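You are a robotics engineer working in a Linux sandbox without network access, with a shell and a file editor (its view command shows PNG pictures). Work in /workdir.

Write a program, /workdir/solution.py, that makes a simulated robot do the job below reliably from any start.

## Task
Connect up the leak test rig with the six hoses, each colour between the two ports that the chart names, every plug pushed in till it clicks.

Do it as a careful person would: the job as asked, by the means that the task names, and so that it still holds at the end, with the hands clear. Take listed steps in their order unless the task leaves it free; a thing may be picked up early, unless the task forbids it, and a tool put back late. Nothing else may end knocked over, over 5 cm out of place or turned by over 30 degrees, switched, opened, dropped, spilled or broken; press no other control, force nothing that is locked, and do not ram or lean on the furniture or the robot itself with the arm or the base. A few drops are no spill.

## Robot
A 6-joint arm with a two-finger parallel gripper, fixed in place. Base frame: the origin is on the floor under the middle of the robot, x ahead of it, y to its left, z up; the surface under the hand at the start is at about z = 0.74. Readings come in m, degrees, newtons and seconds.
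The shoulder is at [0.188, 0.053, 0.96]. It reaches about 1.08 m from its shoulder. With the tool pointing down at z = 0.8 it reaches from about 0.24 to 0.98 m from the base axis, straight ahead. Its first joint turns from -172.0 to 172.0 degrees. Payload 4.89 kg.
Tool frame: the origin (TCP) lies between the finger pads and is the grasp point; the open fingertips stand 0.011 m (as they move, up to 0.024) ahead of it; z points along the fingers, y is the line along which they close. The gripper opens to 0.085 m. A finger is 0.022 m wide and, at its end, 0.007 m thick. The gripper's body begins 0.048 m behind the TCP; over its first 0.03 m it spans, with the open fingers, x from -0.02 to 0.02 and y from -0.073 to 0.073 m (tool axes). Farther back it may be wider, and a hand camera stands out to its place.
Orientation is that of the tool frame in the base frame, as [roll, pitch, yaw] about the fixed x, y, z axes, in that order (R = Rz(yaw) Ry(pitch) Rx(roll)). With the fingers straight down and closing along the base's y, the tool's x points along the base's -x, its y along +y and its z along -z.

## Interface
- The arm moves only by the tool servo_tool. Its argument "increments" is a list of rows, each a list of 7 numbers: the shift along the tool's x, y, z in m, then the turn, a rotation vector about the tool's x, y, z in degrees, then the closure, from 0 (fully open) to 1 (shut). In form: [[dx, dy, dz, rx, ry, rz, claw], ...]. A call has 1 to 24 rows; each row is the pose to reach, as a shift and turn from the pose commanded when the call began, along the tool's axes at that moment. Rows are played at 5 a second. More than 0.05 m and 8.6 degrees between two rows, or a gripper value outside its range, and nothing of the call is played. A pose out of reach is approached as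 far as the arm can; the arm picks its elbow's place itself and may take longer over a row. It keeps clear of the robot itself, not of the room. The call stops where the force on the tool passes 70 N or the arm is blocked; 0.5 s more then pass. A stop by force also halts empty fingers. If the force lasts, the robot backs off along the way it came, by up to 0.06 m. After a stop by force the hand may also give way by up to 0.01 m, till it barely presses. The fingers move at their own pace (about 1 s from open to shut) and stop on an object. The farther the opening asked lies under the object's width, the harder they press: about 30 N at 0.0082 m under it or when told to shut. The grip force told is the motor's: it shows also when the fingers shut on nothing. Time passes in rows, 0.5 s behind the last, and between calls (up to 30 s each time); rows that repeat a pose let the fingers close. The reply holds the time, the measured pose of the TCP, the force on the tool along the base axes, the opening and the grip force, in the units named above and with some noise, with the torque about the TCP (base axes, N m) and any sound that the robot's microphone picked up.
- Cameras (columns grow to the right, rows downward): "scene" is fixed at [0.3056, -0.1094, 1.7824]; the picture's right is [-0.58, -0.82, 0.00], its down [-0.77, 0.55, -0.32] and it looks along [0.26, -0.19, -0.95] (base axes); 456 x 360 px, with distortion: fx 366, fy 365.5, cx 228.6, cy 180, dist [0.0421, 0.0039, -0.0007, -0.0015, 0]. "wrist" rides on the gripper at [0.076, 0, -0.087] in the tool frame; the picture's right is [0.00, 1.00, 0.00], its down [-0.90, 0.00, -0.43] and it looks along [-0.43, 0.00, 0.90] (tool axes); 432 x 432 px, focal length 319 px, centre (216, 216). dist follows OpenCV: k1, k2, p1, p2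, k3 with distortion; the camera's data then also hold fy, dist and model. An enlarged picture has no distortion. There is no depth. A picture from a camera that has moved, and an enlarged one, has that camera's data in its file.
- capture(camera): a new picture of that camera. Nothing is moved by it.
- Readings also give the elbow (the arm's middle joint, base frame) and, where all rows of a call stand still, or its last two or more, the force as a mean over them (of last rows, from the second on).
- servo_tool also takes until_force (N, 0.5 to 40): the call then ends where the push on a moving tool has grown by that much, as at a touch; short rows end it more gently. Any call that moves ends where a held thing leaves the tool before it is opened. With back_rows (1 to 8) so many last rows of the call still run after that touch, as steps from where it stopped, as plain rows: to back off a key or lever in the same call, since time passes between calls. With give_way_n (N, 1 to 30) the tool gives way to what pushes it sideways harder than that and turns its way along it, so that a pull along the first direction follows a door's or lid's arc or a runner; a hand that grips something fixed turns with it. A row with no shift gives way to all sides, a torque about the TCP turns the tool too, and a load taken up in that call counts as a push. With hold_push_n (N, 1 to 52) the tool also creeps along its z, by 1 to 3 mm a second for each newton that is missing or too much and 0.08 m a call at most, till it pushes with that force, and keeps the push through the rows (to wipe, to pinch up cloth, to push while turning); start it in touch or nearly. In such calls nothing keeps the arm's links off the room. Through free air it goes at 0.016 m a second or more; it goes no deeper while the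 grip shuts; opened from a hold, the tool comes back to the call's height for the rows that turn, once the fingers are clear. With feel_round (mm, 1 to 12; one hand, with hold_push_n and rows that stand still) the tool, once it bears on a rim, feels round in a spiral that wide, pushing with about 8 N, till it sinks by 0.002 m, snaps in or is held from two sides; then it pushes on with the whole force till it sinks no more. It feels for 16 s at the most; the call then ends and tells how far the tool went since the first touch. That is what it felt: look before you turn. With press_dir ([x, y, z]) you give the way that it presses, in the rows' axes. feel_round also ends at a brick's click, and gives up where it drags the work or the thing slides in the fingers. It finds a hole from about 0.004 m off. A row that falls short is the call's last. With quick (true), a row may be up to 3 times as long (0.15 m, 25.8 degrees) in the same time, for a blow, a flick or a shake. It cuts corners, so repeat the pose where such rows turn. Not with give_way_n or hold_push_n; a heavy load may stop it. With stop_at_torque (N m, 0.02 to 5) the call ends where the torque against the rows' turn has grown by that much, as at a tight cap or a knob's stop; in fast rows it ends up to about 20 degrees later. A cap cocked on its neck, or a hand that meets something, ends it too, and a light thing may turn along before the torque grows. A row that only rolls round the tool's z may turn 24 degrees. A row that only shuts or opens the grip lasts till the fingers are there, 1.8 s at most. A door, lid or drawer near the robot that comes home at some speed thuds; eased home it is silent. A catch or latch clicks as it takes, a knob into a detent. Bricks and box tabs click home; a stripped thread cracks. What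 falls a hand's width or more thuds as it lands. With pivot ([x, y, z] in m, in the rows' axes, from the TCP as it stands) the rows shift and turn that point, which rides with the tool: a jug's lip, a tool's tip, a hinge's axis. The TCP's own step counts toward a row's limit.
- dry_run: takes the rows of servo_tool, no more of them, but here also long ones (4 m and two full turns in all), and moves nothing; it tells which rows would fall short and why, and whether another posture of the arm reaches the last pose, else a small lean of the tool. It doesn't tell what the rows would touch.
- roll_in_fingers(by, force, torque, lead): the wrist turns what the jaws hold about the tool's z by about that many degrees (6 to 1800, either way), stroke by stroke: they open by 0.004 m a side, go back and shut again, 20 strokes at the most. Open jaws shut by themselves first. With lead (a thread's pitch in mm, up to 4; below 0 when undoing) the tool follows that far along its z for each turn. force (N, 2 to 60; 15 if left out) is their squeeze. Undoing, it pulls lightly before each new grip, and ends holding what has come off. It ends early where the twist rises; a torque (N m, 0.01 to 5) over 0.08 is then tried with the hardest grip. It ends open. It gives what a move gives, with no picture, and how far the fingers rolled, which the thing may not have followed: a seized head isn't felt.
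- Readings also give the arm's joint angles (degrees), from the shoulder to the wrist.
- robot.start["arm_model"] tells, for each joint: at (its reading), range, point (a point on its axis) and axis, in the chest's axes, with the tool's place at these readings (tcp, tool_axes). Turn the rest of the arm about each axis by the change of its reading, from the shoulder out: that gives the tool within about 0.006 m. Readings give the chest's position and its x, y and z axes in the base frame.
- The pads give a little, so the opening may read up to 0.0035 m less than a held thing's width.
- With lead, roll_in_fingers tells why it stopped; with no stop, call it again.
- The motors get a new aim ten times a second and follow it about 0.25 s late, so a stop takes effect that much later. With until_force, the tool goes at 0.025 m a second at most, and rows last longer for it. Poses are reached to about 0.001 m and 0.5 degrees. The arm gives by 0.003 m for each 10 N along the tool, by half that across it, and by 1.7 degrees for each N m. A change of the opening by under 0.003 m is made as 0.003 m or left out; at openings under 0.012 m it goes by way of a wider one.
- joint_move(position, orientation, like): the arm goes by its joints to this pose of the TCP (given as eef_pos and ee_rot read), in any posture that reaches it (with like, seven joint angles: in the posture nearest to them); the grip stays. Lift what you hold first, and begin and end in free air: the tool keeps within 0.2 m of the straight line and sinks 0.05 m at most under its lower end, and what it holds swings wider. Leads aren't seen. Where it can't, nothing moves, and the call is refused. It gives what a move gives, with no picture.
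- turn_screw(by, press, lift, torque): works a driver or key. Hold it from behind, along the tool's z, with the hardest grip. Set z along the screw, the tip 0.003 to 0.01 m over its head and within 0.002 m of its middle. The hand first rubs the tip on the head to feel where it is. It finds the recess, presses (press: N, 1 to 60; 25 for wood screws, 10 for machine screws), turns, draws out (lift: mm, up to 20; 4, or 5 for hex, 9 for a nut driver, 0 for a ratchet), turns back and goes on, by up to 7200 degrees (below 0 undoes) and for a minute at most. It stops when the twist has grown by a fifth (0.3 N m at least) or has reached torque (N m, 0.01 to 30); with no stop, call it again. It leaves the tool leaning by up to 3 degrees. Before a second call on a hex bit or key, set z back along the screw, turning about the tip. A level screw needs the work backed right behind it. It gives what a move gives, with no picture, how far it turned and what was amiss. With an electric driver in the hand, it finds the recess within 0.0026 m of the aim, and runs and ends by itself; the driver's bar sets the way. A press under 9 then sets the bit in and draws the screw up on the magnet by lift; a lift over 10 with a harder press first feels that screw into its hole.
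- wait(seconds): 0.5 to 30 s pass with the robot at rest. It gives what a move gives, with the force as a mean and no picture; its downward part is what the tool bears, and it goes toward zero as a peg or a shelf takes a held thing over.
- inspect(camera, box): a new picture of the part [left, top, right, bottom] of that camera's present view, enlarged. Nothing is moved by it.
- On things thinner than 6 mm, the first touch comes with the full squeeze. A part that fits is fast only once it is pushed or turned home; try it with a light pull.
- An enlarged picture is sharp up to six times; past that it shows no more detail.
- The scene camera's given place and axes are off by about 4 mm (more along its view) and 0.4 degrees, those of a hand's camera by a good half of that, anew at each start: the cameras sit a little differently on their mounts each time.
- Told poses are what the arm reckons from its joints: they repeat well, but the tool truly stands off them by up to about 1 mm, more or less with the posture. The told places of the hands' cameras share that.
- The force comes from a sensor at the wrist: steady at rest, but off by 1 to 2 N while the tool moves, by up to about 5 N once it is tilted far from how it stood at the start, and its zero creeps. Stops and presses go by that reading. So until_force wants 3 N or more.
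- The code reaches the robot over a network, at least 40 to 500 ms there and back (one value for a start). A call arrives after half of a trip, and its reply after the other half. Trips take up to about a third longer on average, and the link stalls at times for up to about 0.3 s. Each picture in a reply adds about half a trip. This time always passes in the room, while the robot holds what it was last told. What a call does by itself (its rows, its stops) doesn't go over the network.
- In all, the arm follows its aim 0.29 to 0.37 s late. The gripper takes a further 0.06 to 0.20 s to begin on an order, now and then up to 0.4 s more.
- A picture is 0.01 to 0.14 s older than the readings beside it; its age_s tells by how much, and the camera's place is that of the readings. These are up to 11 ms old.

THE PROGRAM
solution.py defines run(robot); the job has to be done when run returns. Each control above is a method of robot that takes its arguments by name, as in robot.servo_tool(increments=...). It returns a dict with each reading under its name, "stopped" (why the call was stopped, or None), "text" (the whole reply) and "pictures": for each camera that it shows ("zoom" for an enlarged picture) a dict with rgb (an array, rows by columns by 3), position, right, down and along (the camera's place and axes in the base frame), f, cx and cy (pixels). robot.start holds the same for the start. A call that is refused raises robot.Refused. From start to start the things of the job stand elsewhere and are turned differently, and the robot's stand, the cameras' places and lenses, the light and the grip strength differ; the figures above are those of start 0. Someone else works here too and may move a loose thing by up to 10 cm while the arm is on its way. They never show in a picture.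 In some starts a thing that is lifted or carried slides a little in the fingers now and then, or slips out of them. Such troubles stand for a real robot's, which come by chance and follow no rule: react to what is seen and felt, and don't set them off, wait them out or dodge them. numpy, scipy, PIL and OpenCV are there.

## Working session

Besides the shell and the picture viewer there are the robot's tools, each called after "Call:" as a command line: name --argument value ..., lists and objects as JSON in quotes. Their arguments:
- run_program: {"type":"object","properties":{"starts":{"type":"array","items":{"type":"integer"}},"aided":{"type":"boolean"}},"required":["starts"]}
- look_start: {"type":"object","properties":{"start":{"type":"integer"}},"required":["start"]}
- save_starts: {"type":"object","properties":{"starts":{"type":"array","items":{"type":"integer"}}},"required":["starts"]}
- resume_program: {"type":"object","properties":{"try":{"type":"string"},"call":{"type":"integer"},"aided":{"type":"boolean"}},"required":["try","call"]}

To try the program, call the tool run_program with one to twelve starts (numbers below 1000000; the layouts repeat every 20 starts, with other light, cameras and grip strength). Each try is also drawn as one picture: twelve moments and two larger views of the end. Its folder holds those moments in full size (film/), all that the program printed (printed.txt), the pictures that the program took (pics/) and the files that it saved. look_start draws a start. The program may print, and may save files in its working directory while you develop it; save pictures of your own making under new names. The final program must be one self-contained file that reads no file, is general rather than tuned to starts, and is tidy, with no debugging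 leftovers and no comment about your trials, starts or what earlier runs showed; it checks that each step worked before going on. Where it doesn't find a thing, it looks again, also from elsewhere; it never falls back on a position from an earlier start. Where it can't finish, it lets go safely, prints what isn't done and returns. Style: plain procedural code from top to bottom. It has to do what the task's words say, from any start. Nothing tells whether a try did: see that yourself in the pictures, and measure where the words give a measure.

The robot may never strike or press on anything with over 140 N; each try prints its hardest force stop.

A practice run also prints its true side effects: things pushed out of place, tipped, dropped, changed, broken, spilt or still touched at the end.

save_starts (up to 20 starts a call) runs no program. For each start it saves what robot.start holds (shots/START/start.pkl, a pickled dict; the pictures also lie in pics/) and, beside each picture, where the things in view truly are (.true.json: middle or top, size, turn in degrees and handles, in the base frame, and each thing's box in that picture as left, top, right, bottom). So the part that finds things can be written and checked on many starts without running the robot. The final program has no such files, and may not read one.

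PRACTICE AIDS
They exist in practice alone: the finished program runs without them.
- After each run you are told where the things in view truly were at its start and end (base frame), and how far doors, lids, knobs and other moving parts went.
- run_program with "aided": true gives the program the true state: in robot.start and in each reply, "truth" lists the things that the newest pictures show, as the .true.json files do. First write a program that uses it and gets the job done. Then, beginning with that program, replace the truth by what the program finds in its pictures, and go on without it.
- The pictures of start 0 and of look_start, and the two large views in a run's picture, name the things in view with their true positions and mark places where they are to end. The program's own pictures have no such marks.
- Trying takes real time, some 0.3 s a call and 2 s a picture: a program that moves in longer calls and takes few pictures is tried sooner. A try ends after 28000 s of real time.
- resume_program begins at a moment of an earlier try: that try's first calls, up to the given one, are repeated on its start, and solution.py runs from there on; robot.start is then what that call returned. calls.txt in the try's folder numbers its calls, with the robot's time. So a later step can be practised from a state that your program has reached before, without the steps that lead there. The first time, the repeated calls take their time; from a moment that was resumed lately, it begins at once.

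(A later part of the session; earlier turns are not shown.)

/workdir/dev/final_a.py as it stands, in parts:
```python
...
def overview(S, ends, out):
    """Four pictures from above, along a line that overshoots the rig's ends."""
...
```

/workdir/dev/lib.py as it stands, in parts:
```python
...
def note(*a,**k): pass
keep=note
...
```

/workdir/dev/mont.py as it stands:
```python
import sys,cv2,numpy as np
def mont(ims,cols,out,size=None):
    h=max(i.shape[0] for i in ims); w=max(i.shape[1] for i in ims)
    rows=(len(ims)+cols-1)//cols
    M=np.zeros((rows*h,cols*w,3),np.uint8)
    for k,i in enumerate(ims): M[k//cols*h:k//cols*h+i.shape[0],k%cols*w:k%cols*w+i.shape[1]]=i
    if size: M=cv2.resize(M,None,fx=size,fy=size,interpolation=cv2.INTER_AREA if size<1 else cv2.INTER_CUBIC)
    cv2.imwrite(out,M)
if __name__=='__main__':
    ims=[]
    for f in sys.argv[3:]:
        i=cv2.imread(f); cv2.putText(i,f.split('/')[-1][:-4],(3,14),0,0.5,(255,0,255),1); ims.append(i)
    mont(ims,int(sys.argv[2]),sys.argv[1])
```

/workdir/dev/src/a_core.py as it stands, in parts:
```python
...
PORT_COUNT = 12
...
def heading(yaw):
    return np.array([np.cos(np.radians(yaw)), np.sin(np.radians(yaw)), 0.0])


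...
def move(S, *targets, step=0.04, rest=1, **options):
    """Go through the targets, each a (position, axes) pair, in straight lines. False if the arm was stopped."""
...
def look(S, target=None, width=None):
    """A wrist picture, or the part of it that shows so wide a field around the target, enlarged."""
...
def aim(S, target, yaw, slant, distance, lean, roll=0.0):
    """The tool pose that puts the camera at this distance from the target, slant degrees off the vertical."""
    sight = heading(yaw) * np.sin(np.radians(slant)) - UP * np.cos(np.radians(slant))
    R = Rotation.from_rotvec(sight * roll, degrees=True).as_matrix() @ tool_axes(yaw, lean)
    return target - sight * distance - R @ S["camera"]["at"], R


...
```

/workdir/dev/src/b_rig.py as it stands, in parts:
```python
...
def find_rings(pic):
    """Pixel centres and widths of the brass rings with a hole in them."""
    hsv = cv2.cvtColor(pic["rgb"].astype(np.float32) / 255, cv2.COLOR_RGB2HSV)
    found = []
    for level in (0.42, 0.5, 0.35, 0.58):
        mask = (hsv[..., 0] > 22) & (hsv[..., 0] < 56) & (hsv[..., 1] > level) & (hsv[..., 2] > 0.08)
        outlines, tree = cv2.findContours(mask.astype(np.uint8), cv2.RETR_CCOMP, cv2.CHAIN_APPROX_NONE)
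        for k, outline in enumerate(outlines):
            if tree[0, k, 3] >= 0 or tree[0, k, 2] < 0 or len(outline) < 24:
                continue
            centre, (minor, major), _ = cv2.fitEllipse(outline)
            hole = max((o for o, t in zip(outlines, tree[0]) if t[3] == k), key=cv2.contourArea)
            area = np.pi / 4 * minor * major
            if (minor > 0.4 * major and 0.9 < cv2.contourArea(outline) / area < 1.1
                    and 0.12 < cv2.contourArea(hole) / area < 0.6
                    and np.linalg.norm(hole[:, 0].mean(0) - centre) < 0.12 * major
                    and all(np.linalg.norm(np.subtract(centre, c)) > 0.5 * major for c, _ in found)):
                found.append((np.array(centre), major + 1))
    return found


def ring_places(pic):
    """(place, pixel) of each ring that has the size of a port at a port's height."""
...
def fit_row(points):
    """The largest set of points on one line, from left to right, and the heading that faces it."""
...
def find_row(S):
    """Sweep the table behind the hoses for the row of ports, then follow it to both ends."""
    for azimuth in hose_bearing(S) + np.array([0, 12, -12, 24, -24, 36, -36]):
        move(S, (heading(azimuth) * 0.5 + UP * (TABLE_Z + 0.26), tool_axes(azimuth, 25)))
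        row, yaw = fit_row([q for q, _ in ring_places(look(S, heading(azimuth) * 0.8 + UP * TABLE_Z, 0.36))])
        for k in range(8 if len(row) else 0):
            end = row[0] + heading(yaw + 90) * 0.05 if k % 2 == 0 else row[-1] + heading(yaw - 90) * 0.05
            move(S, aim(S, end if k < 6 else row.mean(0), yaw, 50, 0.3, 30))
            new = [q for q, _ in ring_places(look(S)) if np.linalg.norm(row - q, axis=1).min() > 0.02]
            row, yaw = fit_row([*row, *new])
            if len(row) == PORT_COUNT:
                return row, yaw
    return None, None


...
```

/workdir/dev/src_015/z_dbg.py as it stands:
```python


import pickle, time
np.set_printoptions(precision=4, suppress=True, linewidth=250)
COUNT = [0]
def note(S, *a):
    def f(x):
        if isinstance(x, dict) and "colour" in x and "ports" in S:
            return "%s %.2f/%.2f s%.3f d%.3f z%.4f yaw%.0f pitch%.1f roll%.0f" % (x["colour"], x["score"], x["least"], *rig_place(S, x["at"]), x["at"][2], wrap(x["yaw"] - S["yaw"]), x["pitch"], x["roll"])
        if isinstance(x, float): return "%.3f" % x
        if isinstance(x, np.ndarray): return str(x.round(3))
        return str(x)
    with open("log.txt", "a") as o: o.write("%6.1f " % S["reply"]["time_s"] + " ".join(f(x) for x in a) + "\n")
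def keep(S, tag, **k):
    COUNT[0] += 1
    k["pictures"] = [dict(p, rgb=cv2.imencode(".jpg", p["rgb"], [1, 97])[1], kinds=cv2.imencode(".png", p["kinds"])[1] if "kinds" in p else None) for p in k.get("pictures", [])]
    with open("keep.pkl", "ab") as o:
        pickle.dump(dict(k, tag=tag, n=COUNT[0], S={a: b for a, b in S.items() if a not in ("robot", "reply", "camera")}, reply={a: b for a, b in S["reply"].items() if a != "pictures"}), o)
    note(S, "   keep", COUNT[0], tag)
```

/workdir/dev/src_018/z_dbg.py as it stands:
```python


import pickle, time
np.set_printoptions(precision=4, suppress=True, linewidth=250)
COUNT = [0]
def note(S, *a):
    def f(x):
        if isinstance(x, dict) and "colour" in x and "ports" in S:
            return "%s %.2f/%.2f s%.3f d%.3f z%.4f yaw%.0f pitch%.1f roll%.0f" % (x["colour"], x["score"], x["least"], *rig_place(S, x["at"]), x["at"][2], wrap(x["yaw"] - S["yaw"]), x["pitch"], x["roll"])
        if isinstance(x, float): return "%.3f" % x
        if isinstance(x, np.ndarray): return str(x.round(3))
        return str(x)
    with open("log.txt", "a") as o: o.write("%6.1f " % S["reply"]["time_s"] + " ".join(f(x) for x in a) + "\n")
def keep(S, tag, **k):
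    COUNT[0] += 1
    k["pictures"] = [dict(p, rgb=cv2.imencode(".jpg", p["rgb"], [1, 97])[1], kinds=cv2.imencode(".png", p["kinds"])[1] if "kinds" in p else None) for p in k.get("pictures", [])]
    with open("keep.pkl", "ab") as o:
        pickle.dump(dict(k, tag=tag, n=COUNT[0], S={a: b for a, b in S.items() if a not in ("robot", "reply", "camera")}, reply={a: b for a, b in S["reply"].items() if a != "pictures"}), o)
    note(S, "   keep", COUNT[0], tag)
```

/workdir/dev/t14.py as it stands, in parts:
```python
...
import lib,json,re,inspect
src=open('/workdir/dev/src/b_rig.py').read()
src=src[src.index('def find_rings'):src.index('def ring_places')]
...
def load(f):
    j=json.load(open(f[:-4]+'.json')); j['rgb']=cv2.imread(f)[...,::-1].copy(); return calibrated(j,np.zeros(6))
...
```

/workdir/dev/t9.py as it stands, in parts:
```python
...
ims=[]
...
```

```bash
cd /workdir/dev; cat src/f_work.py; cat src/z_dbg.py
```

```text
# ---------------------------------------------------------------- gripping

CLEAR_Z = TABLE_Z + 0.2


def holding(S):
    return 0.012 < S["reply"]["opening"] < 0.0175


def above(target, height):
    p, R = target
    return p - R[:, 2] * 0.03 + UP * height, R


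def close_on(S, target):
    """Go down to the grip gently and shut the fingers. False if they met something on the way."""
    p, R = target
    if not move(S, above(target, 0.0), until_force=6):
        return False
    move(S, (p - R[:, 2] * 0.018, R), rest=0, until_force=5)
    move(S, target, step=0.002, until_force=4)
    note(S, "down", (p - pose(S)[0]) @ R * 1000)  #dbg
    if np.linalg.norm(pose(S)[0] - p) > 0.005:
        return False
    set_fingers(S, 0.0)
    note(S, "shut", S["reply"]["opening"], S["reply"]["grip_force"])  #dbg
    return True


def in_hand(S, plug):
    """The plug's place in the tool frame, once the fingers have centred it."""
    p, R = pose(S)
    at, axis = R.T @ (plug["at"] - p), R.T @ plug_axis(plug)
    return {"colour": plug["colour"], "at": at * [1, 0, 1], "axis": unit(axis * [1, 0, 1]), "roll": plug["roll"],
            "hooked": plug["pitch"] > 3}


def measure_plug(pictures, plug):
    """Fit the plug to near pictures, first trying the heights along the line in which it was spotted."""
    views = [(pic, weigh(pic, plug["colour"])) for pic in pictures]
    sight = plug["eye"] - plug["at"]
    guesses = [dict(plug, at=plug["at"] + sight / sight[2] * rise) for rise in np.arange(0, 0.045, 0.005)]
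    plug = max(guesses, key=lambda guess: sum(plug_support(*view, guess) for view in views))
    return fit_plug(views, plug, [heading(plug["yaw"]), heading(plug["yaw"] + 90), UP], ["yaw", "pitch", "roll"])


def best_grip(S, pictures, plug):
    grips = plug_grips(S, pictures, plug) if plug["least"] > 0.3 else []
    note(S, "grip cost", grips[0][0] if grips else None)  #dbg
    return next((target for cost, target in grips if cost < 0.45 and reaches(S, target)), None)


def pick(S, plug):
    """Measure the plug from near by and take it. Gives its place in the hand, or None."""
    pictures = []
    p, R = aim(S, plug["at"], S["yaw"], 18, 0.27, 10)
    left = heading(S["yaw"] + 90)
    p = p + left * min(0.05, overhang(S, (p - left * 0.08, R)))
    for side in (0.08, -0.08):
        move(S, (p + left * side, R))
        pictures.append(sort_pixels(S, look(S, plug["at"], 0.12)))
    plug = measure_plug(pictures, plug)
    keep(S, "close", pictures=pictures, plugs=[plug])  #dbg
    note(S, "close", plug)  #dbg
    target = best_grip(S, pictures, plug)
    S["opening"] = GRIP_OPENING
    if target is None or not move(S, above(target, 0.12), above(target, 0.05)):
        return None
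    pictures.append(sort_pixels(S, look(S, plug["at"], 0.1)))
    plug = measure_plug(pictures, plug)
    keep(S, "above", pictures=pictures, plugs=[plug])  #dbg
    note(S, "above", plug)  #dbg
    target = best_grip(S, pictures, plug)
    return in_hand(S, plug) if target and close_on(S, target) and holding(S) else None


def let_go(S):
    if S["opening"] == 0:
        set_fingers(S, max(GRIP_OPENING, S["reply"]["opening"] + 0.008))
    p, R = pose(S)
    q = p - R[:, 2] * 0.04 if p[2] < CLEAR_Z else p
    move(S, (q, R), (np.r_[q[:2], max(q[2], CLEAR_Z)] - heading(S["yaw"]) * 0.03, R))


def put_down(S):
    """Lay whatever the fingers hold on the table, away from the rig, and rise."""
    if S["opening"] == 0 and S["reply"]["opening"] > 0.003:
        along, out = rig_place(S, pose(S)[0])
        if out < 0.11 and beyond_ends(S, along) < 0.11:
            shift(S, -heading(S["yaw"]) * (0.11 - out), until_force=15)
        shift(S, UP * min(0.0, TABLE_Z + 0.05 - pose(S)[0][2]), until_force=6)
        shift(S, UP * min(0.0, TABLE_Z + 0.029 - pose(S)[0][2]), step=0.002, until_force=4)
    let_go(S)


# ---------------------------------------------------------------- carrying and pushing in

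HANG_HEIGHT = 0.32
GIVE = 0.00046
SEAT_DEPTH = 0.0123
TEST_PULL = 4.5


def tool_for(held, point, yaw):
    """The tool pose that holds the plug level and heading yaw, with its middle at the point."""
    top = unit(np.cross(held["axis"], [0, 1, 0]))
    local = np.array([held["axis"], np.cross(top, held["axis"]), top])
    R = np.column_stack([heading(yaw), heading(yaw + 90), UP]) @ local
    return point - R @ held["at"], R


def held_plug(S, held):
    p, R = pose(S)
    axis = R @ held["axis"]
    return {"colour": held["colour"], "at": p + R @ held["at"], "yaw": yaw_of(axis),
            "pitch": np.degrees(np.arcsin(axis[2])), "roll": held["roll"]}


def hold_at(S, held, along, out, height):
    return tool_for(held, rig_point(S, along, out, TABLE_Z + height), S["yaw"])


def lift(S):
    return move(S, above(pose(S), 0.0), above(pose(S), 0.04), until_force=7) and holding(S)


def unhook(S, held, side):
    """Tip a hanging hose to the side that it curves to, so that a plug which rides on its other leg drops off."""
    p, R = level = hold_at(S, held, S["length"] / 2, 0.2, HANG_HEIGHT)
    tipped = p, Rotation.from_rotvec(heading(S["yaw"]) * side * 65, degrees=True).as_matrix() @ R
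    note(S, "UNHOOK")  #dbg
    return move(S, level, step=0.02) and (not reaches(S, tipped) or move(S, tipped, rest=4) and move(S, level, rest=4))


def hang(S, held, side, landing):
    """Lift the whole hose clear by the held plug, and lower it at the landing until its other plug lies there."""
    along, out = rig_place(S, held_plug(S, held)["at"])
    return (lift(S) and move(S, hold_at(S, held, along, max(out, 0.14), HANG_HEIGHT), until_force=7)
            and (not held["hooked"] or unhook(S, held, side))
            and move(S, hold_at(S, held, *landing, HANG_HEIGHT), step=0.02, rest=3)
            and move(S, hold_at(S, held, *landing, 0.1), step=0.015))


def carry(S, table, held, side):
    """Bring the held plug before its port, laying the hose out first if its other plug is loose. Gives the port."""
    colour = held["colour"]
    if len(open_ports(S, colour)) == 2:
        port, landing = plan_landing(S, table, colour, side)
        S["landings"].append((colour, landing))
        note(S, "LAND", port, np.round(landing, 2))  #dbg
        arrived = (hang(S, held, side, landing)
                   and move(S, hold_at(S, held, port_along(S, port), 0.07, 0.09), step=0.015))
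    else:
        port = open_ports(S, colour)[0]
        arrived = lift(S) and move(S, hold_at(S, held, port_along(S, port), 0.07, 0.1), until_force=7)
    return port if arrived and holding(S) else None


def check_hand(S, held, hole, touched):
    """See from before the port how the plug sits in the fingers and where the hole is. Gives both."""
    ahead, side = heading(S["yaw"]), heading(S["yaw"] + 90)
    move(S, tool_for(held, hole - ahead * (TIP + 0.02), S["yaw"]), rest=2, until_force=8)
    guess = held_plug(S, held)
    pic = look(S, guess["at"] + ahead * 0.015, 0.07)
    pic["kinds"] = pixel_kinds(S, pic)

    def penalty(plug):
        sunk = 0.0 if touched else (plug["at"][2] - guess["at"][2]) / 0.001
        return 0.003 * sunk ** 2 + 0.0001 * (plug["pitch"] - guess["pitch"]) ** 2

    shifts = [side, UP] if touched else [side, UP, ahead, unit(guess["at"] - pic["at"])]
    plug = fit_plug([(pic, weigh(pic, held["colour"]))], guess, shifts, ["pitch", "roll"], penalty)
    rings = [on_plane(pic, centre, hole, ahead) for centre, _ in find_rings(pic)]
    keep(S, "hand2" if touched else "hand", pictures=[pic], plugs=[plug], guess=guess, hole=hole)  #dbg
    note(S, "hand %.2f" % plug["score"], (plug["at"] - guess["at"]) @ np.column_stack([ahead, side, UP]) * 1000, plug["pitch"] - guess["pitch"], plug["roll"])  #dbg
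    note(S, "rings", *[(ring - hole) @ np.column_stack([side, UP]) * 1000 for ring in rings])  #dbg
    body = pic["kinds"][plug_picture(pic, plug) == PARTS.index(BODY) + 1]
    seen = plug["score"] > 0.2 and COLOURS[np.bincount(body, minlength=len(KINDS))[:BRASS].argmax()] == held["colour"]
    p, R = pose(S)
    held = dict(held, at=R.T @ (plug["at"] - p), axis=R.T @ plug_axis(plug), roll=plug["roll"], seen=seen)
    return held, next((ring for ring in rings if np.linalg.norm(ring - hole) < 0.004), hole)


def pushback(S):
    return (S["idle"] - S["reply"]["wrist_force"]) @ heading(S["yaw"])


def line_up(S, held, point):
    """Hold the tip just before the point, and note the force that the wrist reads there."""
    target = tool_for(held, point - heading(S["yaw"]) * (TIP + 0.005), S["yaw"])
    move(S, target, until_force=6)
    move(S, target, rest=2)
    S["idle"], S["heard"] = np.array(S["reply"]["wrist_force"]), ""


def press(S, limit):
    """Step toward the panel until the plug snaps in or pushes back with the limit."""
    for _ in range(18):
        if "snap" in S["heard"] or pushback(S) > limit or not shift(S, heading(S["yaw"]) * 0.002, rest=2):
            break
    return "snap" in S["heard"]


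def ease_to(S, force):
    shift(S, heading(S["yaw"]) * GIVE * (force - pushback(S)), step=0.003, rest=2)


def tip_depth(S, held, hole):
    return (held_plug(S, held)["at"] - hole) @ heading(S["yaw"]) + TIP


def rock_in(S, hole):
    """Try a plug that binds in its port at slightly different angles."""
    ease_to(S, 4)
    p, R = pose(S)
    side = heading(S["yaw"] + 90)
    for turn in (3 * side, -3 * side, 3 * UP, -3 * UP, 6 * side, -6 * side):
        Q = Rotation.from_rotvec(turn, degrees=True).as_matrix()
        move(S, (hole + Q @ (p - hole), Q @ R), rest=2)
        note(S, "ROCK", turn.round())  #dbg
        if press(S, 21):
            return True
        ease_to(S, 4)
    return False


def holds_fast(S, held, hole):
    """Try the plug with a light pull."""
    ease_to(S, 2)
    for _ in range(14):
        if pushback(S) < -TEST_PULL:
            break
        shift(S, -heading(S["yaw"]) * 0.0005, rest=2)
    note(S, "pull 0 %.1f depth %.1f" % (pushback(S), tip_depth(S, held, hole) * 1000))  #dbg
    return pushback(S) < -TEST_PULL and tip_depth(S, held, hole) > SEAT_DEPTH - 0.003


def push_to_stop(S):
    """Push a plug that has clicked right up to its stop, then take the force off by degrees."""
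    for force in (8, 17, 17, 9, 3, 0):
        ease_to(S, force)
        note(S, "stop", force, pushback(S), pose(S)[0] @ heading(S["yaw"]) * 1000)  #dbg


def drive_home(S, held, hole):
    """Push until the snap, feeling for the hole if the tip meets the rim."""
    if not press(S, 11) and tip_depth(S, held, hole) < 0.003:
        ease_to(S, 3)
        shift(S, np.zeros(3), hold_push_n=12, feel_round=4, press_dir=(pose(S)[1].T @ heading(S["yaw"])).tolist())
        note(S, "felt depth %.1f" % (tip_depth(S, held, hole) * 1000), S["reply"].get("the tool went since the first touch"))  #dbg
    snapped = tip_depth(S, held, hole) > 0.003 and (press(S, 23) or rock_in(S, hole))
    note(S, "push depth %.1f" % (tip_depth(S, held, hole) * 1000), pushback(S), S["reply"]["wrist_force"] - S["idle"], S["reply"]["torque"])  #dbg
    if snapped and holds_fast(S, held, hole):
        push_to_stop(S)
        return True
    ease_to(S, 0)
    return False


def push_in(S, held, port):
    """Touch the panel to learn how far the tip stands out, line the plug up by sight and push it home."""
    ahead, hole = heading(S["yaw"]), S["ports"][port]
    for _ in range(3):
        held, hole = check_hand(S, held, hole, False)
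        if not (held["seen"] and holding(S)):
            return False
        line_up(S, held, hole + UP * 0.007)
        press(S, 2.5)
        note(S, "touch depth %.1f" % (tip_depth(S, held, hole) * 1000), pushback(S))  #dbg
        held["at"] = held["at"] - pose(S)[1].T @ ahead * tip_depth(S, held, hole)
        shift(S, -ahead * 0.008)
        held, hole = check_hand(S, held, hole, True)
        line_up(S, held, hole)
        if drive_home(S, held, hole):
            return True
        shift(S, -ahead * (tip_depth(S, held, hole) + 0.012), step=0.005)
    return False


def connect(S, table, held, side):
    port = carry(S, table, held, side)
    if port is not None and push_in(S, held, port):
        S["seated"][port] = held["colour"]
        let_go(S)
    else:
        note(S, "FAILED")  #dbg
        put_down(S)


def park(S, table, plug, held, side):
    landing = plan_parking(S, table, plug, side)
    note(S, "PARK", np.round(landing, 2))  #dbg
    hang(S, held, side, landing)
    put_down(S)


# ---------------------------------------------------------------- freeing a plug that can't be gripped

def take_seated(S, plug):
    """Shut the fingers on a plug in its port, having noted the force that the wrist reads with the hand free."""
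    target = grip_pose(plug, 15, 0.004)
    S["opening"] = GRIP_OPENING
    if not move(S, above(target, 0.12), above(target, 0.03), rest=3):
        return False
    S["idle"] = np.array(S["reply"]["wrist_force"])
    return close_on(S, target) and holding(S)


def draw_out(S, port, plug):
    """Take a plug out of its port. Gives its place in the hand, or None."""
    held = in_hand(S, plug) if take_seated(S, plug) else None
    if held and shift(S, -heading(S["yaw"]) * 0.03, step=0.003, until_force=25):
        del S["seated"][port]
        return held
    let_go(S)
    return None


def lay_again(S, table, colour):
    """Draw a hose's only connected plug, and lay the hose out anew so that its other plug lands elsewhere."""
    port = next(port for port in S["chart"][colour] if port in S["seated"])
    held = draw_out(S, port, seated_plug(S, port, colour))
    if held:
        connect(S, table, dict(held, hooked=True), 1 if port == first_port(S, colour, 1) else -1)


def hose_grips(S, pictures, colour, plug):
    """(cost, tool pose) for the stretches where the hose lies on the table, best near the plug."""
    points = rig_point(S, ALONG, OUT, TABLE_Z + 0.004)
    kinds = np.array([kinds_at(pic, points) for pic in pictures])
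    own = (kinds == KINDS.index(colour)).sum(0)
    points = points[(own > 0.6 * (kinds != UNSEEN).sum(0)) & (OUT > 0.04)]
    grips = []
    for point in points[::max(1, len(points) // 80)]:
        near = points[np.linalg.norm(points - point, axis=1) < 0.012]
        spread, axes = np.linalg.eigh(np.cov(near[:, :2].T)) if len(near) > 25 else (np.ones(2), None)
        if spread[0] < 0.0025 ** 2 and spread[1] > 0.005 ** 2:
            yaw = S["yaw"] + (yaw_of(axes[:, 1]) - S["yaw"] + 90) % 180 - 90
            target = grip_pose({"at": near.mean(0), "yaw": yaw, "pitch": 0.0}, 0, 0.0)
            distance = np.linalg.norm(point - plug["at"]) if plug else 0.06
            if not hits_rig(S, target):
                grips.append((crowding(pictures, target, 0.006) + abs(distance - 0.06) + 2 * overreach(point)
                              + 0.3 * misses_at(S["drags"], colour, point), target))
    return sorted(grips, key=lambda grip: grip[0])


def drag_hose(S, pictures, table, colour, plug):
    """Take the hose itself and draw it to where its plug has more room."""
    target = next((target for _, target in hose_grips(S, pictures, colour, plug)[:12] if reaches(S, target)), None)
    if target is None:
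        return
    grip = np.array(rig_place(S, target[0]))
    tail = np.array(rig_place(S, plug["at"])) if plug else grip - [0, 0.06]
    anchors = [(port_along(S, port), 0.0) for port in S["chart"][colour] if port in S["seated"]]
    options = []
    for length in (0.06, 0.1, 0.14):
        for turn in range(-100, 101, 25):
            goal = grip + length * heading(yaw_of(grip - tail) + turn)[:2]
            end = goal + unit(tail - goal) * np.linalg.norm(tail - grip)
            stray = max(0.08 - min(end[1], goal[1]), goal[1] - 0.32, beyond_ends(S, goal[0]) - 0.15,
                        0.2 * overreach(rig_point(S, *end, TABLE_Z)),
                        *(np.linalg.norm(goal - anchor) - 0.22 for anchor in anchors))
            cost = clutter(table, colour, *end) + 0.3 * length + 0.0005 * abs(turn) + 10 * stray
            options.append((cost, tuple(goal)))
    goal = rig_point(S, *min(options)[1], target[0][2])
    note(S, "DRAG", grip, np.round(min(options)[1], 3))  #dbg
    S["drags"].append((colour, target[0]))
    S["opening"] = GRIP_OPENING
    if move(S, above(target, 0.12), above(target, 0.02)) and close_on(S, target) and S["reply"]["opening"] > 0.002:
        move(S, above(target, 0.01), above((goal, target[1]), 0.01), until_force=6)
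    put_down(S)


def free_plug(S, pictures, table, colour, plugs):
    """Drag the hose, and every other time lay it out anew if one end is connected."""
    tries = sum(job["kind"] == "free" and job["colour"] == colour for job in S["jobs"])
    if len(open_ports(S, colour)) == 1 and tries % 2:
        note(S, "RELAY")  #dbg
        lay_again(S, table, colour)
    else:
        drag_hose(S, pictures, table, colour, plugs[tries % len(plugs)] if plugs else None)


# ---------------------------------------------------------------- the whole job

MOST_JOBS = 70


def do_job(S):
    """Survey the table and do the one job that helps most."""
    pictures, plugs = survey(S, work_order(S)[0])
    table = table_map(S, pictures)
    job = choose(S, pictures, table, plugs)
    colour, plug = job["colour"], job["plug"]
    note(S, "CHOSE", job["kind"], colour)  #dbg
    held = pick(S, plug) if plug else None
    if job["kind"] == "free":
        free_plug(S, pictures, table, colour, plugs[colour])
    elif not held:
        note(S, "MISSED")  #dbg
        S["misses"].append((colour, plug["at"]))
        put_down(S)
    elif job["kind"] == "park":
        park(S, table, plug, held, curve_side(S, plug, plugs[colour]))
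    else:
        connect(S, table, held, curve_side(S, plug, plugs[colour]))
    S["jobs"].append(dict(job, changed=bool(held) or not plug))
    if S["jobs"][-1]["changed"]:
        S["misses"] = []


def see_seat(S, port, colour):
    """The plug as it is seen in its port, from a second side if need be. None if it isn't there."""
    seat, ahead = seated_plug(S, port, colour), heading(S["yaw"])
    S["opening"] = FULL_OPENING
    for turn, slant in ((0, 25), (35, 35), (-35, 35)):
        move(S, aim(S, seat["at"], S["yaw"] + turn, slant, 0.26, slant - 15))
        pic = look(S, seat["at"], 0.08)
        pic["kinds"] = pixel_kinds(S, pic)
        view = (pic, weigh(pic, colour))
        guess = max((dict(seat, at=seat["at"] - ahead * gap) for gap in np.arange(0, 0.015, 0.002)),
                    key=lambda guess: plug_support(*view, guess))
        plug = fit_plug([view], guess, [ahead, heading(S["yaw"] + 90)], ["yaw", "roll"], steps=(1, 0.5, 0.25))
        keep(S, "seat", pictures=[pic], plugs=[plug])  #dbg
        note(S, "seat", port, plug["score"], (seat["at"] - plug["at"]) @ ahead * 1000)  #dbg
        if plug["score"] > 0.4:
            return plug
    return None


def seat_again(S, port, plug):
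    """Draw a plug that stands well out of its port, and push it in anew."""
    held = draw_out(S, port, plug)
    if held and push_in(S, held, port):
        S["seated"][port] = plug["colour"]
        let_go(S)
    elif held:
        put_down(S)


def check_seats(S):
    """Look at every connected plug, and put right or strike off those that aren't home. True if all were."""
    plugs = {port: see_seat(S, port, colour) for port, colour in sorted(S["seated"].items())}
    gaps = {port: rig_place(S, plug["at"])[1] - SHOULDER for port, plug in plugs.items() if plug}
    sound = True
    for port, plug in plugs.items():
        if plug is None:
            del S["seated"][port]
        elif gaps[port] > 0.0045:
            note(S, "RESEAT", port)  #dbg
            seat_again(S, port, plug)
        elif gaps[port] > np.median(list(gaps.values())) + 0.0007 and port not in S["pressed"]:
            note(S, "REPRESS", port)  #dbg
            S["pressed"].append(port)
            if take_seated(S, plug):
                push_to_stop(S)
            let_go(S)
        else:
            continue
        sound = False
    return sound


def connect_all(S):
    """Gives what is left undone, in words, or None."""
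    if not (measure_rig(S) or measure_rig(S)):
        return "no hose is connected, as the rig's ports were not found"
    S["chart"] = read_chart(S)
    if not S["chart"]:
        return "no hose is connected, as the chart could not be read"
    S["side"] = 1 if rig_place(S, np.zeros(3))[0] < S["length"] / 2 else -1
    for _ in range(6):
        while work_order(S) and len(S["jobs"]) < MOST_JOBS:
            do_job(S)
        if check_seats(S):
            return f"hoses not fully connected: {', '.join(work_order(S))}" if work_order(S) else None
    return f"not every plug is seen to be fully home; hoses with a loose end: {', '.join(work_order(S)) or 'none'}"


def run(robot):
    camera = robot.start["pictures"]["wrist"]
    S = {"robot": robot, "reply": robot.start, "opening": FULL_OPENING, "mount": np.zeros(6), "heard": "",
         "seated": {}, "jobs": [], "misses": [], "drags": [], "landings": [], "pressed": []}
    (p, R), (position, axes) = pose(S), told_camera(camera)
    S["camera"] = dict(camera, at=R.T @ (position - p), axes=R.T @ axes)
    try:
        undone = connect_all(S)
    except robot.Refused as refusal:
        undone = f"a move was refused ({refusal}) with {len(S['seated'])} of {PORT_COUNT} plugs connected"
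    if "ports" in S:
        put_down(S)
        move(S, (rig_point(S, S["length"] / 2, 0.2, TABLE_Z + HANG_HEIGHT), tool_axes(S["yaw"])))
    print(f"Not done: {undone}." if undone else "All six hoses are connected as the chart says.")
    keep(S, "survey", pictures=overview(S, 0.09, 0.12), plugs=[])  #dbg
    print(len(S["jobs"]), "".join(j["kind"][0] if j["changed"] else "-" for j in S["jobs"]))  #dbg


import pickle, time
np.set_printoptions(precision=4, suppress=True, linewidth=250)
COUNT = [0]
def wrap(angle): return (angle + 180.0) % 360.0 - 180.0
def note(S, *a):
    def f(x):
        if isinstance(x, dict) and "colour" in x and "ports" in S:
            return "%s %.2f/%.2f s%.3f d%.3f z%.4f yaw%.0f pitch%.1f roll%.0f" % (x["colour"], x["score"], x["least"], *rig_place(S, x["at"]), x["at"][2], wrap(x["yaw"] - S["yaw"]), x["pitch"], x["roll"])
        if isinstance(x, float): return "%.3f" % x
        if isinstance(x, np.ndarray): return str(x.round(3))
        return str(x)
    with open("log.txt", "a") as o: o.write("%6.1f " % S["reply"]["time_s"] + " ".join(f(x) for x in a) + "\n")
def keep(S, tag, **k):
    COUNT[0] += 1
    k["pictures"] = [dict(p, rgb=cv2.imencode(".jpg", p["rgb"], [1, 97])[1], kinds=cv2.imencode(".png", p["kinds"])[1] if "kinds" in p else None) for p in k.get("pictures", [])]
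    with open("keep.pkl", "ab") as o:
        pickle.dump(dict(k, tag=tag, n=COUNT[0], S={a: b for a, b in S.items() if a not in ("robot", "reply", "camera")}, reply={a: b for a, b in S["reply"].items() if a != "pictures"}), o)
    note(S, "   keep", COUNT[0], tag)
```

```bash
cd /workdir/dev; cp -r src src_024; python3 - <<'E'
p='src/b_rig.py'; t=open(p).read()
t=t.replace("for level in (0.42, 0.5, 0.35, 0.58):","for level in (0.42, 0.5, 0.35, 0.58, 0.28, 0.66, 0.21):")
old=t[t.index("        for k in range(8 if len(row) else 0):"):t.index("            if len(row) == PORT_COUNT:")]
new='''        for k in range(9 if len(row) else 0):
            left = heading(yaw + 90)
            target = (row[0] + left * 0.05, row[-1] - left * 0.05, row.mean(0))[k % 3]
            move(S, aim(S, target, yaw, 50, 0.3, 30))
            for pic in (look(S, target + left * 0.08, 0.2), look(S, target - left * 0.08, 0.2), look(S)):
                new = [q for q, _ in ring_places(pic) if np.linalg.norm(row - q, axis=1).min() > 0.02]
                row, yaw = fit_row([*row, *new])
            note(S, "row", k, len(row))  #dbg
'''
t=t.replace(old,new); open(p,'w').write(t)
p='src/f_work.py'; t=open(p).read()
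t=t.replace('''    keep(S, "survey", pictures=overview(S, 0.09, 0.12), plugs=[])  #dbg''','''    if "white" in S: keep(S, "survey", pictures=overview(S, 0.09, 0.12), plugs=[])  #dbg''')
open(p,'w').write(t)
E
python3 build.py; cat lib.py; cat v3.py; ls /workdir /workdir/shots | head -80
```

```text
1360 lines
import glob,pickle,sys,os
sys.path.insert(0,'/workdir/dev')
for f in sorted(glob.glob('/workdir/dev/src/*.py')):
    if 'z_dbg' not in f: exec(compile(open(f).read(),f,'exec'))
from vis import *
from mont import mont
np.set_printoptions(precision=4,suppress=True,linewidth=200)
def note(*a,**k): pass
keep=note
def rundir(d): return d if os.path.isdir(d) else '/workdir/runs/'+d
def kept(d):
    L=[]
    with open(rundir(d)+'/keep.pkl','rb') as o:
        while True:
            try: k=pickle.load(o)
            except EOFError: break
            L.append(k)
    return L
def dec(k):
    k['pictures']=[dict(p,rgb=cv2.imdecode(p['rgb'],1),kinds=None if p['kinds'] is None else cv2.imdecode(p['kinds'],0)) if p['rgb'].ndim<3 else p for p in k['pictures']]
    k['S']['reply']=k['reply']
    return k
def tiles(k,kinds=False,draw=True):
    out=[]
    for p in dec(k)['pictures']:
        im=bright(p['rgb'],k['S']) if not kinds else PAL[p['kinds']]
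        for q in k.get('plugs',[]) if draw else []: im=outline(im,plug_picture(p,q))
        im=np.ascontiguousarray(im[::-1,::-1,::-1]); cv2.putText(im,'%d %s'%(k['n'],k['tag']),(3,420),0,0.6,(0,0,255),2); out.append(im)
    return out
def wrap(angle): return (angle + 180.0) % 360.0 - 180.0
import sys,glob,cv2,re
from mont import mont
ims=[]
for d in sorted(glob.glob('/workdir/runs/%s_*'%sys.argv[1])):
    F=sorted(glob.glob(d+'/pics/*_zoom.png'),key=lambda f:int(re.search(r'(\d+)_zoom',f)[1]))[-12:]
    for k,f in enumerate(F):
        i=cv2.resize(cv2.imread(f)[::-1,::-1][:340,70:362],None,fx=0.45,fy=0.45,interpolation=cv2.INTER_AREA)
        if k==0: cv2.putText(i,d[-3:],(2,148),0,0.5,(0,0,255),2)
        ims.append(i)
mont(ims,12,'/workdir/pics/a.png')
/workdir:
dev
pics
runs
shots
solution.py
start0

/workdir/shots:
0
1
10
11
12
13
14
15
16
17
18
19
2
3
4
5
6
7
8
9
```

Call:
save_starts --starts '[300,301,302,303,304,305,306,307,308,309,310,311,312,313,314,315,316,317,318,319]'

```text
shots/300: start.pkl, pics/000_scene.true.json, pics/000_wrist.true.json
shots/301: start.pkl, pics/000_scene.true.json, pics/000_wrist.true.json
shots/302: start.pkl, pics/000_scene.true.json, pics/000_wrist.true.json
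shots/303: start.pkl, pics/000_scene.true.json, pics/000_wrist.true.json
shots/304: start.pkl, pics/000_scene.true.json, pics/000_wrist.true.json
shots/305: start.pkl, pics/000_scene.true.json, pics/000_wrist.true.json
shots/306: start.pkl, pics/000_scene.true.json, pics/000_wrist.true.json
shots/307: start.pkl, pics/000_scene.true.json, pics/000_wrist.true.json
shots/308: start.pkl, pics/000_scene.true.json, pics/000_wrist.true.json
shots/309: start.pkl, pics/000_scene.true.json, pics/000_wrist.true.json
shots/310: start.pkl, pics/000_scene.true.json, pics/000_wrist.true.json
shots/311: start.pkl, pics/000_scene.true.json, pics/000_wrist.true.json
shots/312: start.pkl, pics/000_scene.true.json, pics/000_wrist.true.json
shots/313: start.pkl, pics/000_scene.true.json, pics/000_wrist.true.json
shots/314: start.pkl, pics/000_scene.true.json, pics/000_wrist.true.json
shots/315: start.pkl, pics/000_scene.true.json, pics/000_wrist.true.json
shots/316: start.pkl, pics/000_scene.true.json, pics/000_wrist.true.json
shots/317: start.pkl, pics/000_scene.true.json, pics/000_wrist.true.json
shots/318: start.pkl, pics/000_scene.true.json, pics/000_wrist.true.json
shots/319: start.pkl, pics/000_scene.true.json, pics/000_wrist.true.json
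```

Call:
save_starts --starts '[320,321,322,323,324,325,326,327,328,329,330,331,332,333,334,335,336,337,338,339]'

```text
shots/320: start.pkl, pics/000_scene.true.json, pics/000_wrist.true.json
shots/321: start.pkl, pics/000_scene.true.json, pics/000_wrist.true.json
shots/322: start.pkl, pics/000_scene.true.json, pics/000_wrist.true.json
shots/323: start.pkl, pics/000_scene.true.json, pics/000_wrist.true.json
shots/324: start.pkl, pics/000_scene.true.json, pics/000_wrist.true.json
shots/325: start.pkl, pics/000_scene.true.json, pics/000_wrist.true.json
shots/326: start.pkl, pics/000_scene.true.json, pics/000_wrist.true.json
shots/327: start.pkl, pics/000_scene.true.json, pics/000_wrist.true.json
shots/328: start.pkl, pics/000_scene.true.json, pics/000_wrist.true.json
shots/329: start.pkl, pics/000_scene.true.json, pics/000_wrist.true.json
shots/330: start.pkl, pics/000_scene.true.json, pics/000_wrist.true.json
shots/331: start.pkl, pics/000_scene.true.json, pics/000_wrist.true.json
shots/332: start.pkl, pics/000_scene.true.json, pics/000_wrist.true.json
shots/333: start.pkl, pics/000_scene.true.json, pics/000_wrist.true.json
shots/334: start.pkl, pics/000_scene.true.json, pics/000_wrist.true.json
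shots/335: start.pkl, pics/000_scene.true.json, pics/000_wrist.true.json
shots/336: start.pkl, pics/000_scene.true.json, pics/000_wrist.true.json
shots/337: start.pkl, pics/000_scene.true.json, pics/000_wrist.true.json
shots/338: start.pkl, pics/000_scene.true.json, pics/000_wrist.true.json
shots/339: start.pkl, pics/000_scene.true.json, pics/000_wrist.true.json
```

Call:
save_starts --starts '[340,341,342,343,344,345,346,347,348,349,350,351,352,353,354,355,356,357,358,359]'

```text
shots/340: start.pkl, pics/000_scene.true.json, pics/000_wrist.true.json
shots/341: start.pkl, pics/000_scene.true.json, pics/000_wrist.true.json
shots/342: start.pkl, pics/000_scene.true.json, pics/000_wrist.true.json
shots/343: start.pkl, pics/000_scene.true.json, pics/000_wrist.true.json
shots/344: start.pkl, pics/000_scene.true.json, pics/000_wrist.true.json
shots/345: start.pkl, pics/000_scene.true.json, pics/000_wrist.true.json
shots/346: start.pkl, pics/000_scene.true.json, pics/000_wrist.true.json
shots/347: start.pkl, pics/000_scene.true.json, pics/000_wrist.true.json
shots/348: start.pkl, pics/000_scene.true.json, pics/000_wrist.true.json
shots/349: start.pkl, pics/000_scene.true.json, pics/000_wrist.true.json
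shots/350: start.pkl, pics/000_scene.true.json, pics/000_wrist.true.json
shots/351: start.pkl, pics/000_scene.true.json, pics/000_wrist.true.json
shots/352: start.pkl, pics/000_scene.true.json, pics/000_wrist.true.json
shots/353: start.pkl, pics/000_scene.true.json, pics/000_wrist.true.json
shots/354: start.pkl, pics/000_scene.true.json, pics/000_wrist.true.json
shots/355: start.pkl, pics/000_scene.true.json, pics/000_wrist.true.json
shots/356: start.pkl, pics/000_scene.true.json, pics/000_wrist.true.json
shots/357: start.pkl, pics/000_scene.true.json, pics/000_wrist.true.json
shots/358: start.pkl, pics/000_scene.true.json, pics/000_wrist.true.json
shots/359: start.pkl, pics/000_scene.true.json, pics/000_wrist.true.json
```

Call:
save_starts --starts '[360,361,362,363,364,365,366,367,368,369,370,371,372,373,374,375,376,377,378,212]'

```text
shots/360: start.pkl, pics/000_scene.true.json, pics/000_wrist.true.json
shots/361: start.pkl, pics/000_scene.true.json, pics/000_wrist.true.json
shots/362: start.pkl, pics/000_scene.true.json, pics/000_wrist.true.json
shots/363: start.pkl, pics/000_scene.true.json, pics/000_wrist.true.json
shots/364: start.pkl, pics/000_scene.true.json, pics/000_wrist.true.json
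shots/365: start.pkl, pics/000_scene.true.json, pics/000_wrist.true.json
shots/366: start.pkl, pics/000_scene.true.json, pics/000_wrist.true.json
shots/367: start.pkl, pics/000_scene.true.json, pics/000_wrist.true.json
shots/368: start.pkl, pics/000_scene.true.json, pics/000_wrist.true.json
shots/369: start.pkl, pics/000_scene.true.json, pics/000_wrist.true.json
shots/370: start.pkl, pics/000_scene.true.json, pics/000_wrist.true.json
shots/371: start.pkl, pics/000_scene.true.json, pics/000_wrist.true.json
shots/372: start.pkl, pics/000_scene.true.json, pics/000_wrist.true.json
shots/373: start.pkl, pics/000_scene.true.json, pics/000_wrist.true.json
shots/374: start.pkl, pics/000_scene.true.json, pics/000_wrist.true.json
shots/375: start.pkl, pics/000_scene.true.json, pics/000_wrist.true.json
shots/376: start.pkl, pics/000_scene.true.json, pics/000_wrist.true.json
shots/377: start.pkl, pics/000_scene.true.json, pics/000_wrist.true.json
shots/378: start.pkl, pics/000_scene.true.json, pics/000_wrist.true.json
shots/212: start.pkl, pics/000_scene.true.json, pics/000_wrist.true.json
```

```bash
cd /workdir/dev; cat > t15.py <<'E'
import pickle,glob,cv2,numpy as np
from mont import mont
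R=[];ims=[]
for d in sorted(glob.glob('/workdir/shots/*'),key=lambda s:int(s.split('/')[-1])):
    n=int(d.split('/')[-1]); s=pickle.load(open(d+'/start.pkl','rb'))
    w=s['pictures']['wrist']['rgb'].astype(np.float32)
    med=np.median(w.reshape(-1,3),0)
    g=w.mean(2)
    hp=g-cv2.GaussianBlur(g,(0,0),1.0); noise=1.48*np.median(np.abs(hp))
    g1=cv2.GaussianBlur(g,(0,0),0.5); g2=cv2.GaussianBlur(g,(0,0),2.0)
    G=lambda x: np.hypot(cv2.Sobel(x,-1,1,0),cv2.Sobel(x,-1,0,1))
    a,b=G(g1),G(g2); m=b>np.percentile(b,99.3)
    sharp=np.percentile(a[m],90)/np.percentile(b[m],90)
    R.append((n,med.mean(),np.log(med[2]/med[0]),np.log(med[1]**2/med[0]/med[2]),noise,noise/med.mean()*100,sharp))
    i=cv2.resize(s['pictures']['wrist']['rgb'][...,::-1],(144,144),interpolation=cv2.INTER_AREA).copy(); cv2.putText(i,str(n),(2,140),0,0.5,(0,0,255),2); ims.append(i)
R=np.array(R); np.set_printoptions(precision=2,suppress=True,linewidth=200)
for k,name in enumerate(['bright','blue-red','green','noise','relnoise','sharp'],1):
    o=np.argsort(R[:,k]); print(name,'low',[(int(R[i,0]),round(R[i,k],2)) for i in o[:5]],'med',round(np.median(R[:,k]),2),'high',[(int(R[i,0]),round(R[i,k],2)) for i in o[-5:]])
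print(R[R[:,0]==212])
mont(ims,12,'/workdir/pics/a.png')
E
python3 t15.py | sed 's/np.float64//g'
```

```text
bright low [(10, (62.67)), (334, (103.0)), (14, (105.67)), (5, (119.0)), (302, (121.33))] med 156.17 high [(344, (204.0)), (17, (207.67)), (332, (212.0)), (335, (218.33)), (327, (233.0))]
blue-red low [(370, (-0.41)), (304, (-0.36)), (302, (-0.36)), (312, (-0.35)), (331, (-0.35))] med -0.24 high [(346, (-0.08)), (14, (-0.03)), (334, (0.0)), (359, (0.0)), (17, (0.0))]
green low [(17, (0.0)), (14, (0.01)), (334, (0.06)), (13, (0.06)), (339, (0.06))] med 0.14 high [(319, (0.19)), (360, (0.2)), (5, (0.22)), (344, (0.22)), (2, (0.25))]
noise low [(10, (0.58)), (333, (0.6)), (359, (0.61)), (300, (0.62)), (1, (0.63))] med 1.11 high [(315, (1.99)), (302, (2.0)), (304, (2.1)), (321, (2.12)), (354, (2.13))]
relnoise low [(327, (0.28)), (300, (0.31)), (359, (0.34)), (1, (0.37)), (17, (0.38))] med 0.77 high [(360, (1.33)), (303, (1.36)), (354, (1.46)), (315, (1.55)), (302, (1.64))]
sharp low [(369, (1.81)), (353, (1.82)), (334, (1.86)), (324, (1.87)), (337, (1.87))] med 2.37 high [(378, (2.73)), (301, (2.78)), (11, (2.78)), (342, (2.81)), (19, (2.85))]
[[212.   131.67  -0.16   0.13   1.23   0.94   1.89]]
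```

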